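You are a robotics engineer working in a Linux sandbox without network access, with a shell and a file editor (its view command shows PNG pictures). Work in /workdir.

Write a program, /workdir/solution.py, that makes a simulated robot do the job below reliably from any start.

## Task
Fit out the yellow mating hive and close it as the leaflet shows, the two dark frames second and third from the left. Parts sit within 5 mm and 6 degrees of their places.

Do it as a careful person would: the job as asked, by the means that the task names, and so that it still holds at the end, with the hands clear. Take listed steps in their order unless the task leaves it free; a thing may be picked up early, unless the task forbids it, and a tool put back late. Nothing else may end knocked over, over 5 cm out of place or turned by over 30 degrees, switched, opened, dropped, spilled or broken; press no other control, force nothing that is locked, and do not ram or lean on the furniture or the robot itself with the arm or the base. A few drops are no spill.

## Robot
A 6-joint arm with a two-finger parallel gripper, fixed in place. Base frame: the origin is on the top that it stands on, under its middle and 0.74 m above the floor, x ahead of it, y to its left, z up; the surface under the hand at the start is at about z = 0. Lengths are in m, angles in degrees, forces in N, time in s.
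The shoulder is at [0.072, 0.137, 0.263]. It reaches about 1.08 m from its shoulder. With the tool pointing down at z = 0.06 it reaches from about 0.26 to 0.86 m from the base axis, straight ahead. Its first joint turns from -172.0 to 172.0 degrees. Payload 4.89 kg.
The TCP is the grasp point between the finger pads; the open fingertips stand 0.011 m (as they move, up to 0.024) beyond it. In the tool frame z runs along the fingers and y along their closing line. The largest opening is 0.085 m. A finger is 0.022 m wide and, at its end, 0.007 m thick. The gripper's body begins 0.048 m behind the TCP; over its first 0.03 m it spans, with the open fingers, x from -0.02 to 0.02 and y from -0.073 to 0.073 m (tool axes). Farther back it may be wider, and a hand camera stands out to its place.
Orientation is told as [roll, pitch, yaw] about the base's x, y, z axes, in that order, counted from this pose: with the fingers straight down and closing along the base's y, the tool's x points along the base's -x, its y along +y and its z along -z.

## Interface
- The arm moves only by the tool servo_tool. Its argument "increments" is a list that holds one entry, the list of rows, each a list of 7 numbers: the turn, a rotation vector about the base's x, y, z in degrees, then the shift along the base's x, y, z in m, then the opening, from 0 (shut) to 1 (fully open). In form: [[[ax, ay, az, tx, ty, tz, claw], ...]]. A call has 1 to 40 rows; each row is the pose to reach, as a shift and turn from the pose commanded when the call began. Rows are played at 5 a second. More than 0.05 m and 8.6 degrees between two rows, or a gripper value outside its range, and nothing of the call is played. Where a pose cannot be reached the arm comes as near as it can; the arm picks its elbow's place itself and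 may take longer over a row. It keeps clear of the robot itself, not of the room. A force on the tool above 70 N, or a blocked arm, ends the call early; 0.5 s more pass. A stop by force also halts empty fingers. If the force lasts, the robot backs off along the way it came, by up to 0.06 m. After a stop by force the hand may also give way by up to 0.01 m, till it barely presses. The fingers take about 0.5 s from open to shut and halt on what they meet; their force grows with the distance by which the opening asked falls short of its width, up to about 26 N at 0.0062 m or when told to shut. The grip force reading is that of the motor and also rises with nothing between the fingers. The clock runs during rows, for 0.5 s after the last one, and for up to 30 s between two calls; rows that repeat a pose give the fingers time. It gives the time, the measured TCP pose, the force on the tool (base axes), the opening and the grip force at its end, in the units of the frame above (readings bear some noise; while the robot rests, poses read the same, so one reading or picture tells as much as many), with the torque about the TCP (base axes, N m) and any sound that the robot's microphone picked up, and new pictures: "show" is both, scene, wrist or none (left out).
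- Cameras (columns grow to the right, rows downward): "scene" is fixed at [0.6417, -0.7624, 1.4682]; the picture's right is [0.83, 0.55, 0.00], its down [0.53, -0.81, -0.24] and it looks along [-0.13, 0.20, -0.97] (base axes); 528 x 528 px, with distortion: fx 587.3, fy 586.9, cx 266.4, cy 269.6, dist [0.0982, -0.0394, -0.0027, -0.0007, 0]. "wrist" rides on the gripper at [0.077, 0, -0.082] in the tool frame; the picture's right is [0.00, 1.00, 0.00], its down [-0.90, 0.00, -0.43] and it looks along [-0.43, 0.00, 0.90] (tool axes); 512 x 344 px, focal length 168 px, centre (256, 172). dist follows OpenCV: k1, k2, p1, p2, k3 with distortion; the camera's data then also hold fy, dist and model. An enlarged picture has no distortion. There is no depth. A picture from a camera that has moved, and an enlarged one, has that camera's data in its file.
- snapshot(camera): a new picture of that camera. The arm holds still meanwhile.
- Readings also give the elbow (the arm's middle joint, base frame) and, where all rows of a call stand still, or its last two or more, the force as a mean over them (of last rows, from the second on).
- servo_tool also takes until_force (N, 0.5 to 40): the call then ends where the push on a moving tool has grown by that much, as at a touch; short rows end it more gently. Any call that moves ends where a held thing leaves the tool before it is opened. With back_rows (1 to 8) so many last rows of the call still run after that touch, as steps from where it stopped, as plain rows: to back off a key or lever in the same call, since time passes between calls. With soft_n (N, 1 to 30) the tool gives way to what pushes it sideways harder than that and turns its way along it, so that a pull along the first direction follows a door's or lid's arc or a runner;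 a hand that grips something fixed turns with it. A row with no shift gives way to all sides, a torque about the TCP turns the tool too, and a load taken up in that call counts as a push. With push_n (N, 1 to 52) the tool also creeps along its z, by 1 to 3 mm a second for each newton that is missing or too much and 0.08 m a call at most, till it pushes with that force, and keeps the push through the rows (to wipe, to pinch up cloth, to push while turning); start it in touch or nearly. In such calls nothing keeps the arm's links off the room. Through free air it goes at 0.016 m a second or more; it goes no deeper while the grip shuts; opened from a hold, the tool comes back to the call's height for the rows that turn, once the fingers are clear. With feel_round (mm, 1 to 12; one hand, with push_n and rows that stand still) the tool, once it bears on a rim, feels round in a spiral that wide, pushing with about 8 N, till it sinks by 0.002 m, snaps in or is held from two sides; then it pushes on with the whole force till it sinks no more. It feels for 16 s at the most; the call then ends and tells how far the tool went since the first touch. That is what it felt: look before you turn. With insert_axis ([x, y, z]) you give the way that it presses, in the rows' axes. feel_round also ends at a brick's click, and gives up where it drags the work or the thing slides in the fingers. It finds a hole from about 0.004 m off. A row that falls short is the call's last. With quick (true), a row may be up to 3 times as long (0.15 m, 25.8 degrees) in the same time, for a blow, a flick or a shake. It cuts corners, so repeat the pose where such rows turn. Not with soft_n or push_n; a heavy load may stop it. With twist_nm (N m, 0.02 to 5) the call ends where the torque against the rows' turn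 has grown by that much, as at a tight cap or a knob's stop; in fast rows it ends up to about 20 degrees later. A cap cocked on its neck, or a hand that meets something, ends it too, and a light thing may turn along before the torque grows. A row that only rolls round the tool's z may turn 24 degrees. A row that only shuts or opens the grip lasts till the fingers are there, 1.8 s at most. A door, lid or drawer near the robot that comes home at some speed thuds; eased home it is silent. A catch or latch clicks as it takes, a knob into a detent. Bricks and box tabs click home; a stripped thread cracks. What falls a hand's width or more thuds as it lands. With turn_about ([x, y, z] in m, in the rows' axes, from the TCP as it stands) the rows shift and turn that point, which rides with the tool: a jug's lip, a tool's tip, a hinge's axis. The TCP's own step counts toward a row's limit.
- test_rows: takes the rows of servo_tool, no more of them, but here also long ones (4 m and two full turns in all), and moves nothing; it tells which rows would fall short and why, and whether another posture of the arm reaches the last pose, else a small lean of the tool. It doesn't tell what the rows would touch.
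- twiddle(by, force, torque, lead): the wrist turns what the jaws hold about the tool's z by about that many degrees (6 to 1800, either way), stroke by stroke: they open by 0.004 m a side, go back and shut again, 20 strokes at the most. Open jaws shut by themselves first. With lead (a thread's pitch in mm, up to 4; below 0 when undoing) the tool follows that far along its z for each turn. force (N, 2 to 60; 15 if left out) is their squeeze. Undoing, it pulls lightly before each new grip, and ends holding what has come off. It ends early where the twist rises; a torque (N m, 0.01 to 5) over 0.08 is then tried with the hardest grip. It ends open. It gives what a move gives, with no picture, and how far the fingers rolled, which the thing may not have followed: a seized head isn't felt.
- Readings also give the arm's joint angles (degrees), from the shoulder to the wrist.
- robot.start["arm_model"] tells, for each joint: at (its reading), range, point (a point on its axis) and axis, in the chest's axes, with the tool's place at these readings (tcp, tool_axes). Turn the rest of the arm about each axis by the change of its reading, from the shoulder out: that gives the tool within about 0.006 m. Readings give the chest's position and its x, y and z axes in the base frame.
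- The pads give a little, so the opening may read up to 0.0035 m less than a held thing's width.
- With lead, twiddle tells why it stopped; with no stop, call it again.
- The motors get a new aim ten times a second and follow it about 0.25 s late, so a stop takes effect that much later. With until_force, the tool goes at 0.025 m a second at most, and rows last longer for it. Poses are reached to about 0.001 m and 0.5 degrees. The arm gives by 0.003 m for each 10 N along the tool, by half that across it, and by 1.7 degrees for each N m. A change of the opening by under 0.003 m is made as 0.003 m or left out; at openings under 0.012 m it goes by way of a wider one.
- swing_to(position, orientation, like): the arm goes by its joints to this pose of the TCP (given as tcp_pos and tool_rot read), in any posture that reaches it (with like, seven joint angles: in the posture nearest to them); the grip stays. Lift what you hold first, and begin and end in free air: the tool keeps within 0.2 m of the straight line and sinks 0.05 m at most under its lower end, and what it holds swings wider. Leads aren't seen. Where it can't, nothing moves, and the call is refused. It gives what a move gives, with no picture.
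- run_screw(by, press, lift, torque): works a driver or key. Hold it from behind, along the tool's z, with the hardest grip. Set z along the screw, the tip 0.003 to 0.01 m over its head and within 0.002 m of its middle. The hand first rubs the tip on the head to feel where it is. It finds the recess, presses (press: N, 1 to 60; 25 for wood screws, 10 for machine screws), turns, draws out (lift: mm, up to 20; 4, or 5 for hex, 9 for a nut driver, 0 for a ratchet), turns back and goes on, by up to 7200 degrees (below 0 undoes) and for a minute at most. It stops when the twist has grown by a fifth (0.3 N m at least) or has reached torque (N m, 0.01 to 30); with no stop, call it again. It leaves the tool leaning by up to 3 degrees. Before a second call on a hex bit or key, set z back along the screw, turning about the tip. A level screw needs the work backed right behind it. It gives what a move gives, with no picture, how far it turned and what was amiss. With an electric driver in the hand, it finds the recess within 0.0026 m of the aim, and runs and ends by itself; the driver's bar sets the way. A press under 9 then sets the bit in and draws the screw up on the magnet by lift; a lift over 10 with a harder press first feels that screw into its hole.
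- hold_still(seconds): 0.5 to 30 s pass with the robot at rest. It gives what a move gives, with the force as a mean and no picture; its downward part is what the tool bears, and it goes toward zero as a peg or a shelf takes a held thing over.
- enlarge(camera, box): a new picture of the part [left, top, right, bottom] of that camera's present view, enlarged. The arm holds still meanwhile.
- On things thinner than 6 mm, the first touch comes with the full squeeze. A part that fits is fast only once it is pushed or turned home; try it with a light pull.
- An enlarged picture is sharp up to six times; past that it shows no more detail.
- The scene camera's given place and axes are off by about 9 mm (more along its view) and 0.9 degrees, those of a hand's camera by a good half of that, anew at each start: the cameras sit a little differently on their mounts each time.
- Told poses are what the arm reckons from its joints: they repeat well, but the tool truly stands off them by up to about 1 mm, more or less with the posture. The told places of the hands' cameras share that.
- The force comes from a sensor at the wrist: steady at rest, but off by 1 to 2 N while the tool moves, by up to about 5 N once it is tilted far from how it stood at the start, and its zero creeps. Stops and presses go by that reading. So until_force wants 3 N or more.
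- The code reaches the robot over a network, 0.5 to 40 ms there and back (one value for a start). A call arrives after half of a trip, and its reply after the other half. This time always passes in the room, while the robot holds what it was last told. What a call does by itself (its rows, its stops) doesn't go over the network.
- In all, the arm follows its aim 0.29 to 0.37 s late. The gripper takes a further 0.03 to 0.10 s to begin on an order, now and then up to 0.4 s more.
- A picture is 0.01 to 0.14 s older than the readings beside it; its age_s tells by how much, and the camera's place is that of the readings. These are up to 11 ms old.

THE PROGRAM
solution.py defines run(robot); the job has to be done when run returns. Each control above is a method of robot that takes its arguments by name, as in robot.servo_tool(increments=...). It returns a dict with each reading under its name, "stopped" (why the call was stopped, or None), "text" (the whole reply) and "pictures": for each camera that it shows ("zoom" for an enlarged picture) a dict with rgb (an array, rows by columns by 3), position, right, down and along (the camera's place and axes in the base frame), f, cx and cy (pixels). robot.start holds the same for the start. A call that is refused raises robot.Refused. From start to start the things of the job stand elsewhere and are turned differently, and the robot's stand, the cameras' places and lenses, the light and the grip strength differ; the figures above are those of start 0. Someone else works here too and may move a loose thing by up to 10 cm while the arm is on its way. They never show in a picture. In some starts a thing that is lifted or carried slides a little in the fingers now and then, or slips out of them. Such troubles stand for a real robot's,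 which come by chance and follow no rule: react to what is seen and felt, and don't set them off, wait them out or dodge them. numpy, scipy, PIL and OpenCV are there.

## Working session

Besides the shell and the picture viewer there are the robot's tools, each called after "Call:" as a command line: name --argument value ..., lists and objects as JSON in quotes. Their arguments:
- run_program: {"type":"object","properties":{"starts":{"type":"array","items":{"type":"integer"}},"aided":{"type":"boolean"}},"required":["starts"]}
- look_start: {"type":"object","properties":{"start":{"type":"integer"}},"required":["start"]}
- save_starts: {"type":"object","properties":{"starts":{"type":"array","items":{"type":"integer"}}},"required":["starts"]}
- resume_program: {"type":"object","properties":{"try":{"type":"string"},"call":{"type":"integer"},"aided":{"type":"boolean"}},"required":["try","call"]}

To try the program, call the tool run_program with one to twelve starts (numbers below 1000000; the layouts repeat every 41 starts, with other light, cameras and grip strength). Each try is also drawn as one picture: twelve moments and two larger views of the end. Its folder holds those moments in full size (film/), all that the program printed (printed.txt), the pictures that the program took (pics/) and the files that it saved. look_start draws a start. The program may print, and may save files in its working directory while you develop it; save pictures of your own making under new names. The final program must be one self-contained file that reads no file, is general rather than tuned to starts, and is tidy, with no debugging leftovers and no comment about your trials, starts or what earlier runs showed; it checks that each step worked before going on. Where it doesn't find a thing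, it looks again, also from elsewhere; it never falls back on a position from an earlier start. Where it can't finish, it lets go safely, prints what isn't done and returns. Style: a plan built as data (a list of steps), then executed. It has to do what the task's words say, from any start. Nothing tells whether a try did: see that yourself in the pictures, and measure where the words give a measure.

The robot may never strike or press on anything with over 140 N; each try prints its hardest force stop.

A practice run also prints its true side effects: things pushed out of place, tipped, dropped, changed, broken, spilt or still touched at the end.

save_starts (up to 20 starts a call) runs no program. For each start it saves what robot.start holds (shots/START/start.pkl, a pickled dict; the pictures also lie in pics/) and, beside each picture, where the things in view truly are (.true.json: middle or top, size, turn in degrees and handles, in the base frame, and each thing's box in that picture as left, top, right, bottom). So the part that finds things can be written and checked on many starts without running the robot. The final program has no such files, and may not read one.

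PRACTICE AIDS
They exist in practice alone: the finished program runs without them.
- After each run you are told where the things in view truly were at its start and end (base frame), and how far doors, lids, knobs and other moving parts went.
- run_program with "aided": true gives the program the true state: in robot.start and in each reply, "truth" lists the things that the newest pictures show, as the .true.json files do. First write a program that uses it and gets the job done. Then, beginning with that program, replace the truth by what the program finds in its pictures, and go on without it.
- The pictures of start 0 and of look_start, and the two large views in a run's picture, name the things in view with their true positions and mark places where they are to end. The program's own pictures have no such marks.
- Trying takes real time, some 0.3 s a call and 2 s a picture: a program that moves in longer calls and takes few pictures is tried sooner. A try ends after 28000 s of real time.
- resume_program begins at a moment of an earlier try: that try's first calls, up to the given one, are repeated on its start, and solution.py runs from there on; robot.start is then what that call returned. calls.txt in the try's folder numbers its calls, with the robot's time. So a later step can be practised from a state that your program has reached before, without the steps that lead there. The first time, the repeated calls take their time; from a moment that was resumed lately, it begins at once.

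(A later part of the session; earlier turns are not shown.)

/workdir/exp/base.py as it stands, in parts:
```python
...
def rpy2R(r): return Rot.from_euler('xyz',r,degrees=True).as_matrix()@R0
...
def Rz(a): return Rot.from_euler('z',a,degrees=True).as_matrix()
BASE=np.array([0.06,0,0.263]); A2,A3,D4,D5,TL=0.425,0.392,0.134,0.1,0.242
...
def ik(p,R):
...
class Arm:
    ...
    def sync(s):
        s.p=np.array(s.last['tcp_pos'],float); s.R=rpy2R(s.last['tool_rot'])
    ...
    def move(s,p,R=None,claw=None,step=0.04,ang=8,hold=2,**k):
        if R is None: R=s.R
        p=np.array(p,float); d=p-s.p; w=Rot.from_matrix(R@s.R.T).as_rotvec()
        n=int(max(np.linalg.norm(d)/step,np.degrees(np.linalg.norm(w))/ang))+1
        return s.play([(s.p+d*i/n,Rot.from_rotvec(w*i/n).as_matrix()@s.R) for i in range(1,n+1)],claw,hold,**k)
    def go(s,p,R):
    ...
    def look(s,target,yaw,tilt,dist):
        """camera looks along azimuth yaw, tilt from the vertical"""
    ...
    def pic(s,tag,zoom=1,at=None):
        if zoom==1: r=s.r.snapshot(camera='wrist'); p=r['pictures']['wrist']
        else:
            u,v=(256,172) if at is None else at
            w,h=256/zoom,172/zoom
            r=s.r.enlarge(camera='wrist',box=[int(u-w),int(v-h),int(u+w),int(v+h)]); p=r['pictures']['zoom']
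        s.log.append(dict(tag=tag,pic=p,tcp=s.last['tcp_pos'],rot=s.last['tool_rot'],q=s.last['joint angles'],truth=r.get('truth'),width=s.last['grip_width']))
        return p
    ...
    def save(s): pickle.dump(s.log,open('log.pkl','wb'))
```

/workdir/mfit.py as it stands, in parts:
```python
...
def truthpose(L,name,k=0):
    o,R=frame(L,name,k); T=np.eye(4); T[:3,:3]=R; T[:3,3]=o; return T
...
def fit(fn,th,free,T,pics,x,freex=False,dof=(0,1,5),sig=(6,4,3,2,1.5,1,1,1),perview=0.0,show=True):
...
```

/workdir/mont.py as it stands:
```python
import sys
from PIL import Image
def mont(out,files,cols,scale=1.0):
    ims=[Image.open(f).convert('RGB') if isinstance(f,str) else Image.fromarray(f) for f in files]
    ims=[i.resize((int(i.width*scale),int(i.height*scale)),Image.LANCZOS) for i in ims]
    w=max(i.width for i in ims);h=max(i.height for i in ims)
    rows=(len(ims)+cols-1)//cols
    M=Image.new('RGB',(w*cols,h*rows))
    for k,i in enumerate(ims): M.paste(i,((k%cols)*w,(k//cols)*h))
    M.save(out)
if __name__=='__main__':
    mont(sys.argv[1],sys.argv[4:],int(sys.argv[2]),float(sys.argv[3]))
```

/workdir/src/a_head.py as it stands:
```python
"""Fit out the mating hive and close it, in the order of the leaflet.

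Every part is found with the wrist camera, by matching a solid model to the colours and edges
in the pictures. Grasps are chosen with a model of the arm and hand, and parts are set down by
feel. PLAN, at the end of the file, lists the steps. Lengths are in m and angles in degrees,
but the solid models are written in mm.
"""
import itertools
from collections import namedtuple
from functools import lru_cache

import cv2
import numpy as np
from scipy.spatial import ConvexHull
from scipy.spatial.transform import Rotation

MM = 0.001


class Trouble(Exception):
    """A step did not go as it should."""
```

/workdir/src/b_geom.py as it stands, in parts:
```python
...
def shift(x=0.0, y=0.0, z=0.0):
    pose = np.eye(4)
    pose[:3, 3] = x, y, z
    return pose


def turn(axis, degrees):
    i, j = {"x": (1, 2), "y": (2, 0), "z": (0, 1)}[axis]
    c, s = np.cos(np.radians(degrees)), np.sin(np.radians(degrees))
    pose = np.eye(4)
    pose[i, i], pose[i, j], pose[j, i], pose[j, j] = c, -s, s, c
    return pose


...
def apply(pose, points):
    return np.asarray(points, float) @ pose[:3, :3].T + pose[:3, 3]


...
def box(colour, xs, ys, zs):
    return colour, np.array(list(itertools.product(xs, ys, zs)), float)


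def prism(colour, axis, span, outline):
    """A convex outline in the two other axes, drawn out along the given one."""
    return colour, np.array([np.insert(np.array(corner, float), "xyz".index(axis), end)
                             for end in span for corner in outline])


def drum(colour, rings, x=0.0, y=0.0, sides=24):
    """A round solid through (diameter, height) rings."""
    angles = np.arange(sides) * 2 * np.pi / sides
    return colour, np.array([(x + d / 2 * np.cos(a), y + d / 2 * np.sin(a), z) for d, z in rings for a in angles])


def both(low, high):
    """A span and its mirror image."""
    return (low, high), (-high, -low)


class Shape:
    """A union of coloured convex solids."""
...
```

View /workdir/tmp/a.png

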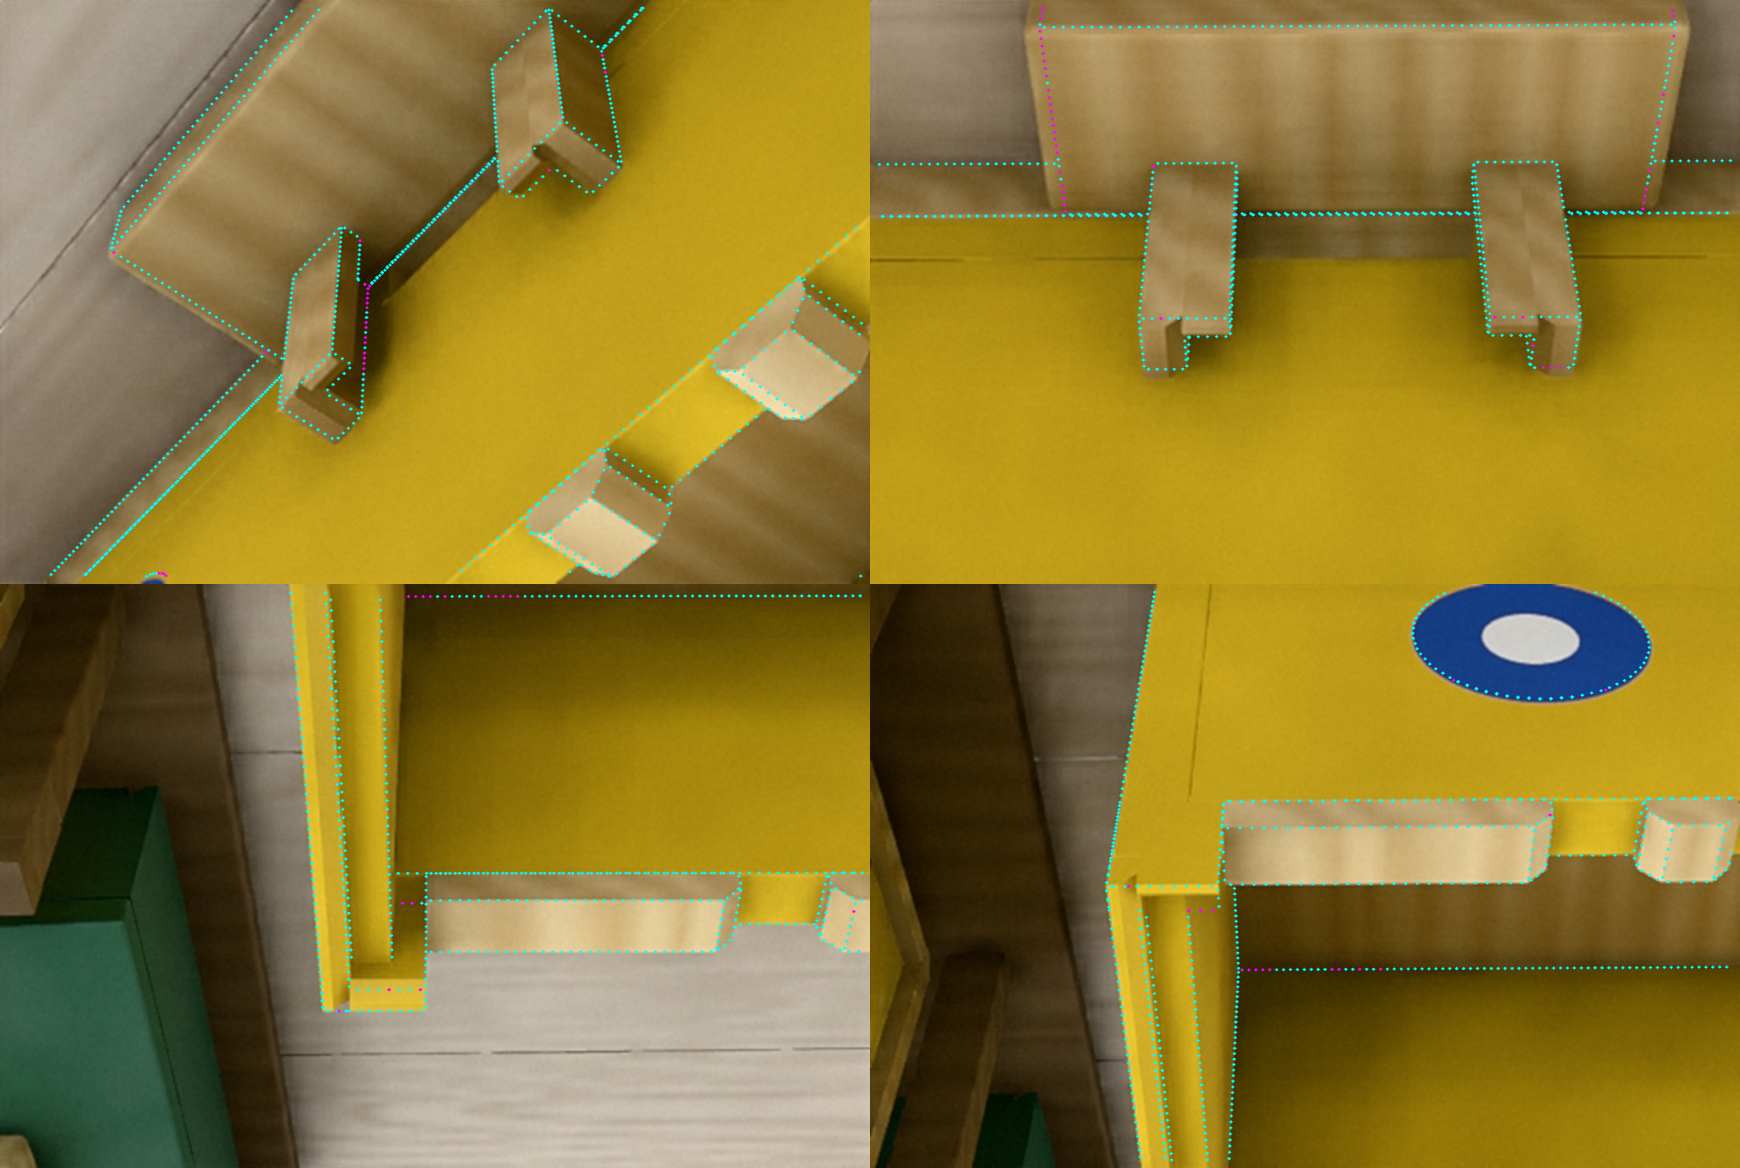

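```bash
cd /workdir; cat > m2.py <<'E'
from mfit import *
from mont import mont
import inspect
dflt=lambda f:{k:v.default for k,v in inspect.signature(f).parameters.items()}
L=pickle.load(open('runs/006_start16/log.pkl','rb')); x=np.load('tmp/x16b.npy')
def hive(X=125,Y=62.2,xi=115,yi=52.1,zf=12,zr=98,zs=104.2,zc=101,ch=3,ze=110.7,zl=118.5,zl2=115,xl=120.9,xl2=123.5,yl=58.3,yl2=61,xp=110,n0=-97.1,pitch=31,nw=8.8,ne=56,ew=6.8,gx=-35,gi=25.8,gi2=28.5,go=32,gl=19,gy=-69.5,gy2=-71.5,gf=-73.4,gz=48,gz2=44,lw=50,ly=-100,lz=12,dx=60,dz=52):
    s=[box('wood',(-X,X),(-Y,Y),(0,zf)),box('wood',(gx-lw,gx+lw),(ly,-Y),(0,lz))]
    s+=[box('yellow',(-xi,xi),ys,(zf,zr)) for ys in both(yi,Y)]
    s+=[box('yellow',xs,(-Y,Y),(zf,ze)) for xs in both(xi,X)]
    s+=[prism('yellow','y',(-Y,Y),[(k*a,z) for a,z in [(xl,ze),(X,ze),(X,zl),(xl2,zl),(xl,zl2)]]) for k in (-1,1)]
    s+=[prism('yellow','x',xs,[(k*a,z) for a,z in [(yl,zr),(Y,zr),(Y,zl),(yl2,zl),(yl,zl2)]]) for xs in both(xp,xl) for k in (-1,1)]
    c=[n0+i*pitch for i in range(5)]
    spans=[(a+nw,b-nw) for a,b in zip(c,c[1:])]+[(c[4]+nw,ne-ew)]
    for ys in both(yi,Y):
        for a,b in spans: s.append(prism('pale','y',ys,[(a,zr),(b,zr),(b,zc),(b-ch,zs),(a+ch,zs),(a,zc)]))
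        s.append(prism('pale','y',ys,[(ne+ew,zr),(xp,zr),(xp,zs),(ne+ew+ch,zs),(ne+ew,zc)]))
        s.append(prism('pale','y',ys,[(-xp,zr),(c[0]-nw,zr),(c[0]-nw,zc),(c[0]-nw-ch,zs),(-xp,zs)]))
    for k in (-1,1):
        s.append(prism('wood','y',(gf,-Y),[(gx+k*a,z) for a,z in [(gi,lz),(go,lz),(go,gz),(gi2,gz),(gi,gz2)]]))
        s.append(prism('wood','x',(gx+k*gl,gx+k*gi),[(gf,lz),(gy,lz),(gy,gz2),(gy2,gz),(gf,gz)]))
    s.append(('navy',drum('navy',[(40,-Y-0.5),(40,-Y)],dx,dz)[1][:,[0,2,1]]))
    return s
def feeder(X=20.5,Y=50,H=66,w=2.5,hx=18,hy=5,top=96,fl=3):
    return [box('green',(-X,X),(-Y,Y),(0,fl))]+[box('green',xs,(-Y,Y),(fl,H)) for xs in both(X-w,X)]+[box('green',(-X+w,X-w),ys,(fl,H)) for ys in both(Y-w,Y)]+[box('green',(-hx,hx),(-hy,hy),(fl,top))]
def crown(X=120,Y=57.5,t=8,hx=27,hy=8,top=22,ax=-51,ad=15,bx=92,bd=26,ay=0,by=0,h0=0):
    return [box('pale',(-X,X),(-Y,Y),(0,t)),box('brown',(h0-hx,h0+hx),(-hy,hy),(t,top)),drum('hole',[(ad,t),(ad,t+0.05)],ax,ay),drum('hole',[(bd,t),(bd,t+0.05)],bx,by)]
def roof(X=134,Y=71.5,t=48,hx=90,hy=8,top=62):
    return [box('pine',(-X,X),(-Y,Y),(0,t)),box('pale',(-hx,hx),(-hy,hy),(t,top))]
def cork(d=32,z0=8,z1=19.5,d2=29.5,top=21):
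    return [drum('cork',[(d,z0),(d,z1),(d2,top)],sides=32)]
def cage(d=22,z0=44,z1=56.5,d2=19.5,top=58,D=27,zt=44):
    return [drum('orange',[(d,z0),(d,z1),(d2,top)],sides=32),drum('dark',[(D,-2),(D,zt)],sides=32)]
def candy(X=14.5,Y=17,H=90):
    return [box('white',(-X,X),(-Y,Y),(0,H))]
def slide(X=25,t=6,H=44,n=6,nh=6,kx=7,ky=28,k0=28,k1=50):
    return [box('red',(-X,X),(-t,0),(nh,H))]+[box('red',xs,(-t,0),(0,nh)) for xs in both(n,X)]+[box('red',(-kx,kx),(-ky,-t),(k0,k1))]
if __name__=='__main__':
    T=np.load('tmp/T16.npy'); pics=[l['pic'] for l in L[:19]]; th=dflt(hive)
    th,T,x,ims=fit(hive,th,[],T,pics,x,freex=True,dof=(0,1,2,5),sig=(2,1.5))
    th,T,x,ims=fit(hive,th,[k for k in th if k not in('X','zr')],T,pics,x,freex=True,dof=(0,1,2,5),perview=0.3,sig=(2,1.5,1,1,1,1))
    np.save('tmp/x16c.npy',x); np.save('tmp/T16.npy',T); O=[]
    for n,f,idx,fix,show in [('hive feeder',feeder,range(19,24),['fl'],3),('crown board',crown,range(40,45),[],2),('hive roof',roof,range(45,49),[],2),('feed hole cork',cork,[32,33,34],[],1),('queen cage',cage,range(27,32),[],1),('bee candy block',candy,range(35,40),[],3)]:
        print(n); T=truthpose(L,n)@shift(z=0.0006); pics=[L[i]['pic'] for i in idx]; th=dflt(f)
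        th,T,_,ims=fit(f,th,[k for k in th if k not in fix],T,pics,x,sig=(8,6,4,3,2,1.5,1,1),perview=0.3)
        O.append(ims[show])
    mont('tmp/a.png',O,3,0.55)
E
time python3 m2.py
```

```text
{}
rms px 0.76 pos [0.5421 0.0861 0.0013] yaw -135.9 tilt 0.0 x [ 2.61  2.95 -0.65] [-0.063  0.04   0.13 ] dv 0.0
{'Y': 62.57, 'xi': 115.14, 'yi': 52.13, 'zf': 12.56, 'zs': 104.33, 'zc': 101.12, 'ch': 3.0, 'ze': 110.62, 'zl': 117.43, 'zl2': 114.12, 'xl': 121.14, 'xl2': 123.94, 'yl': 58.52, 'yl2': 61.5, 'xp': 110.04, 'n0': -97.12, 'pitch': 31.06, 'nw': 8.79, 'ne': 56.13, 'ew': 6.77, 'gx': -34.94, 'gi': 25.79, 'gi2': 28.28, 'go': 32.09, 'gl': 18.98, 'gy': -69.38, 'gy2': -71.99, 'gf': -73.48, 'gz': 48.27, 'gz2': 45.53, 'lw': 49.66, 'ly': -100.04, 'lz': 11.76, 'dx': 60.17, 'dz': 53.13}
rms px 0.51 pos [0.5421 0.0861 0.0018] yaw -135.93 tilt 0.0 x [ 2.54  2.94 -1.13] [-0.091  0.048  0.171] dv 0.00038
hive feeder
{'X': 20.33, 'Y': 49.96, 'H': 58.98, 'w': 2.75, 'hx': 17.39, 'hy': 4.79, 'top': 94.57}
rms px 0.56 pos [0.6897 0.2674 0.0086] yaw 38.62 tilt 0.0 x [ 2.54  2.94 -1.13] [-0.091  0.048  0.171] dv 0.00022
crown board
{'X': 120.18, 'Y': 57.92, 't': 7.36, 'hx': 26.67, 'hy': 7.97, 'top': 19.42, 'ax': -50.6, 'ad': 13.34, 'bx': 89.95, 'bd': 23.35, 'ay': 0.39, 'by': 0.13, 'h0': 6.88}
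rms px 0.58 pos [0.9224 0.1768 0.0086] yaw 45.97 tilt 0.0 x [ 2.54  2.94 -1.13] [-0.091  0.048  0.171] dv 0.00016
hive roof
{'X': 133.49, 'Y': 71.32, 't': 45.32, 'hx': 92.24, 'hy': 8.99, 'top': 60.88}
rms px 0.36 pos [ 0.4501 -0.2533  0.0086] yaw 46.42 tilt 0.0 x [ 2.54  2.94 -1.13] [-0.091  0.048  0.171] dv 0.00011
feed hole cork
{'d': 32.21, 'z0': 6.28, 'z1': 17.03, 'd2': 32.06, 'top': 18.55}
rms px 0.46 pos [7.645e-01 4.325e-01 6.000e-04] yaw 137.16 tilt 0.0 x [ 2.54  2.94 -1.13] [-0.091  0.048  0.171] dv 0.00017
queen cage
{'d': 22.24, 'z0': 43.47, 'z1': 53.02, 'd2': 22.2, 'top': 56.34, 'D': 26.42, 'zt': 44.57}
rms px 0.86 pos [0.7899 0.3539 0.0106] yaw 46.34 tilt 0.0 x [ 2.54  2.94 -1.13] [-0.091  0.048  0.171] dv 0.00025
bee candy block
{'X': 13.55, 'Y': 16.62, 'H': 88.13}
rms px 0.8 pos [0.847  0.3377 0.0086] yaw -165.33 tilt 0.0 x [ 2.54  2.94 -1.13] [-0.091  0.048  0.171] dv 0.00028
real	0m14.079s
user	0m22.387s
sys	0m0.493s
```

View /workdir/tmp/a.png

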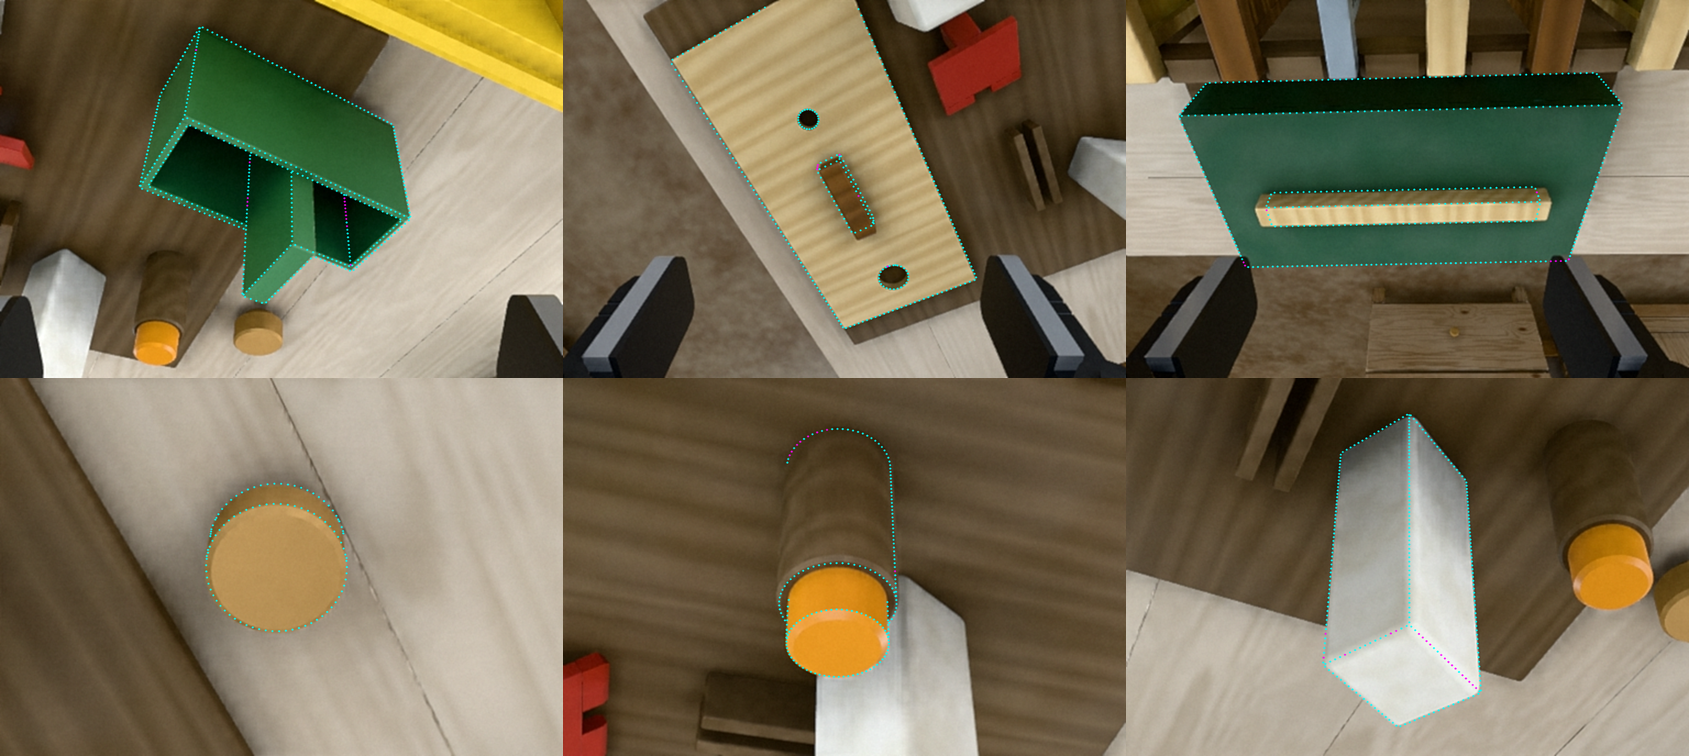

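```bash
cd /workdir; cat > m3.py <<'E'
from m2 import *
from dev import ortho
x=np.load('tmp/x16c.npy'); x[2]+=0.0010
O=[]
T=shift(0.818,0.221,0.014)@turn('z',-40)@turn('x',54)@shift(0,0.014,-0.025)
pics=[L[i]['pic'] for i in (24,25,26,20)]; th=dflt(slide)
best=None
for dz in (0.0,):
    t=shift(z=0.012)@T
    th,t,_,ims=fit(slide,th,[],t,pics,x,sig=(25,20,15,10,8,6,4,3),dof=range(6))
    th,t,_,ims=fit(slide,th,list(th),t,pics,x,sig=(10,8,8,6,4,3,2,1.5,1,1),dof=range(6),perview=0.2)
    print(apply(t,Shape(slide(**th)).corners)[:,2].min(), apply(t,[0,-0.014,0.025]))
O+=[ims[0],ims[1],ims[2]]
def frm(X=8,Y=60,b=12,fx=5,fy=49,H=88,eX=6,ex=1.5,ey=51,eH=94,p=45,X2=8,ry0=52,ry1=62,rz=92,rz0=82,sx=12,sz=100,px0=126,px1=138,pz=98):
    s=[]
    for i,c in zip(range(-2,4),['pale','brown','blue','pale','brown','pale']):
        o=i*p-22.5
        if c=='blue': s+=[box(c,(o-eX,o+eX),(-Y,Y),(104-b,104)),box(c,(o-ex,o+ex),(-ey,ey),(104-eH,104-b))]
        else: s+=[box(c,(o-X,o+X),(-Y,Y),(104-b,104)),box('wax',(o-fx,o+fx),(-fy,fy),(104-H,104-b))]
    for ys in both(ry0,ry1):
        s.append(box('dark',(-px1,px1),ys,(rz0,rz)))
        for i in range(-2,3): s.append(box('dark',(i*p-sx,i*p+sx),ys,(rz,sz)))
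        for xs in both(px0,px1): s.append(box('dark',xs,ys,(8,pz)))
    return s
T=shift(0.309,-0.149,0)@turn('z',46)@shift(0.0225,0,0); pics=[L[i]['pic'] for i in (45,47,49,50,51,52)]; th=dflt(frm)
th,T,_,ims=fit(frm,th,[k for k in th if k!='X2'],T,pics,x,sig=(5,4,3,2,1.5,1,1),perview=0.3,dof=(0,1,2,5))
O+=[ims[3],ims[4],ims[5]]
mont('tmp/a.png',O,3,0.6)
E
time python3 m3.py
```

```text
{}
rms px 2.58 pos [0.8331 0.2403 0.0152] yaw -39.92 tilt 54.4 x [ 2.54  2.94 -0.13] [-0.091  0.048  0.171] dv 0.0
{'X': 24.87, 't': 2.33, 'H': 48.41, 'n': 5.83, 'nh': 7.55, 'kx': 7.4, 'ky': 27.75, 'k0': 32.98, 'k1': 47.86}
rms px 0.83 pos [0.835  0.2425 0.0124] yaw -40.14 tilt 54.2 x [ 2.54  2.94 -0.13] [-0.091  0.048  0.171] dv 0.00011
0.00912172070273247 [0.81660007 0.22073728 0.01569377]
{'X': 8.0, 'Y': 59.75, 'b': 10.94, 'fx': 5.96, 'fy': 49.07, 'H': 83.77, 'eX': 6.09, 'ex': 1.47, 'ey': 49.83, 'eH': 90.7, 'p': 44.89, 'ry0': 51.86, 'ry1': 62.34, 'rz': 92.89, 'rz0': 76.79, 'sx': 13.09, 'sz': 98.16, 'px0': 120.47, 'px1': 134.81, 'pz': 97.86}
rms px 0.46 pos [ 0.3239 -0.1326 -0.0006] yaw 46.38 tilt 0.0 x [ 2.54  2.94 -0.13] [-0.091  0.048  0.171] dv 0.00024
real	0m8.222s
user	0m9.882s
sys	0m0.541s
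```

View /workdir/tmp/a.png

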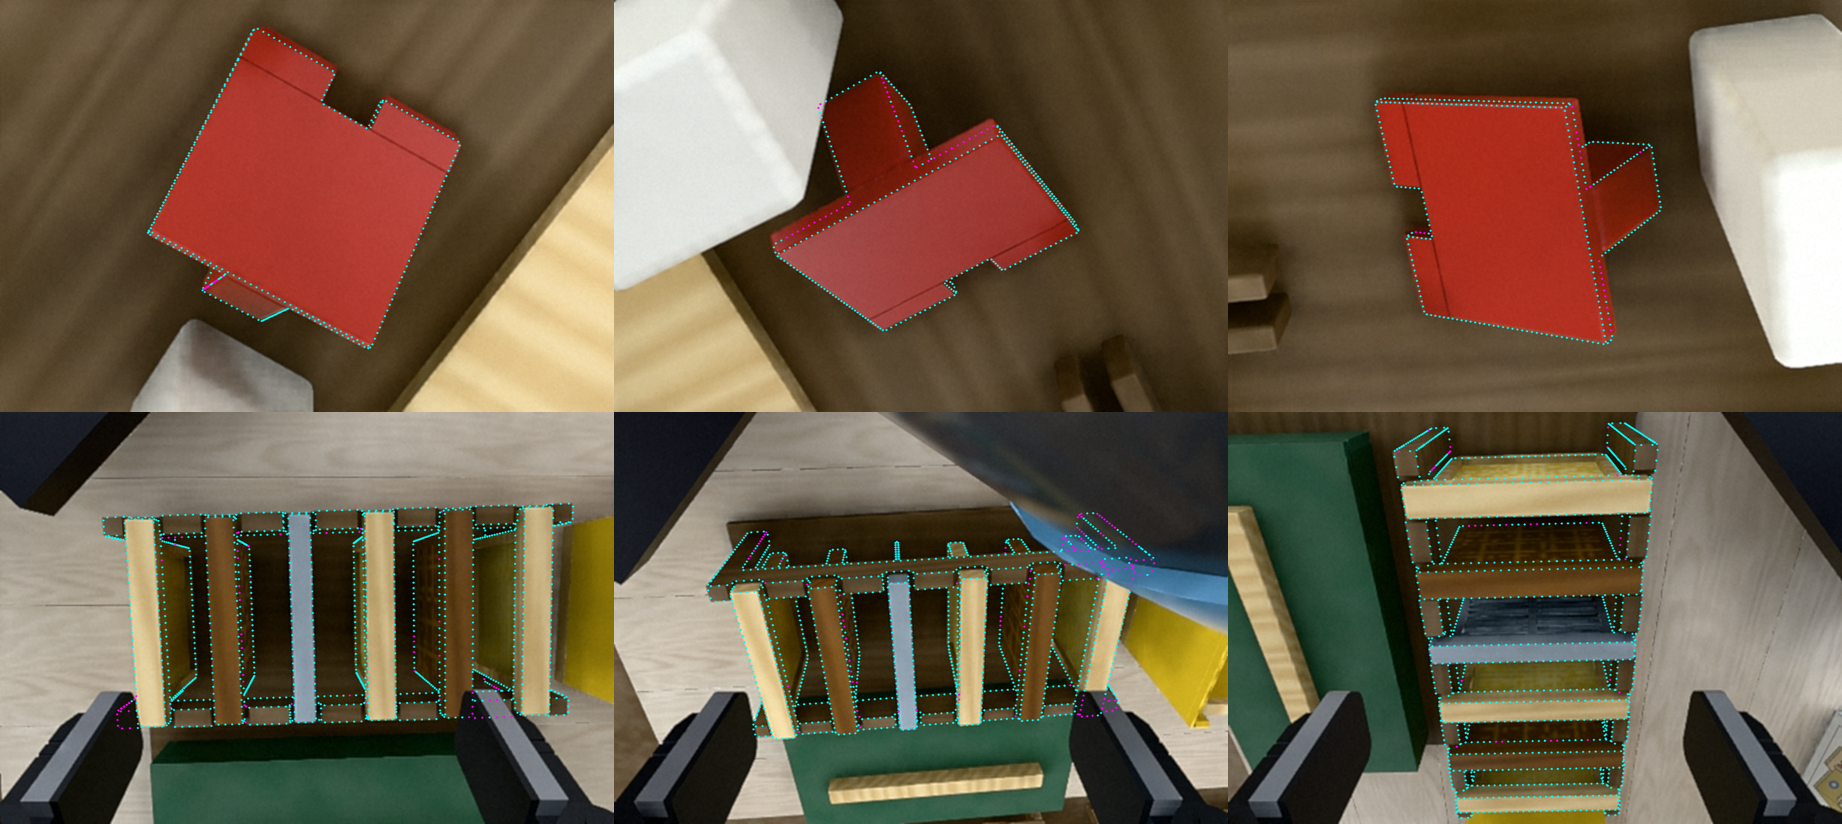

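```bash
cd /workdir; cat > exp/e4.py <<'E'
def run(robot):
    A=Arm(robot)
    T={}
    for t in robot.start['truth']: T.setdefault(t['name'],t)
    A.log.append(dict(tag='start',pic=robot.start['pictures']['scene'],truth=robot.start['truth'],tcp=A.last['tcp_pos'],rot=A.last['tool_rot'],q=A.last['joint angles'],width=0.085))
    r=robot.enlarge(camera='scene',box=[0,0,528,528]); A.log.append(dict(A.log[0],tag='scene',pic=r['pictures']['zoom']))
    A.move([*A.p[:2],0.45])
    q=A.last['joint angles']; j1=q[0]
    if q[5]<0:
        qq=ik(A.p,A.R); A.last=robot.swing_to(position=list(map(float,A.p)),orientation=A.last['tool_rot'],like=[float(v) for v in np.insert(qq,2,0)]); print(A.last['text']); A.sync()
    for s,z,yaw,pitch in [(0.55,0.5,90,0),(0.62,0.45,90,25),(0.62,0.45,-90,15)]:
        R=rpy2R([0,pitch,j1+yaw]); w=BASE+Rz(j1)@[s,D4,0]; w[2]=z+TL
        A.go(w+TL*R[:,2],R); A.pic('first')
    az=lambda p:np.degrees(np.arctan2(p[1],p[0]-0.06))
    h=np.array([*T['mating hive body']['centre'][:2],0.08]); a=az(h)
    for yaw,t in [(-130,25),(-45,0),(45,30),(130,15)]:
        if A.look(h,a+yaw,t,0.32): A.pic('hive',2.2)
    c=np.mean([T[n]['centre'] for n in ['hive feeder','entrance slide','queen cage','feed hole cork','crown board']],0); a=az(c)
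    for yaw,t in [(70,20),(0,25),(-70,20)]:
        if A.look(c,a+yaw,t,0.42): A.pic('parts',1); A.pic('parts',2)
    for yaw,t in [(-100,25),(-50,38),(0,20),(50,38),(100,25)]:
        if A.look(T['entrance slide']['centre'],a+yaw,t,0.3): A.pic('slide',6)
    A.go(np.array([0.6,0.0,0.35]),rpy2R([0,0,0]))
    c=np.mean([T[n]['centre'] for n in ['hive roof','queen excluder']],0); a=az(c)
    for yaw,t in [(-60,10),(60,15)]:
        if A.look(c,a+yaw,t,0.42): A.pic('rack',1.7)
    A.save()
E
cat exp/base.py exp/e4.py > solution.py
```

```text
(no output)
```

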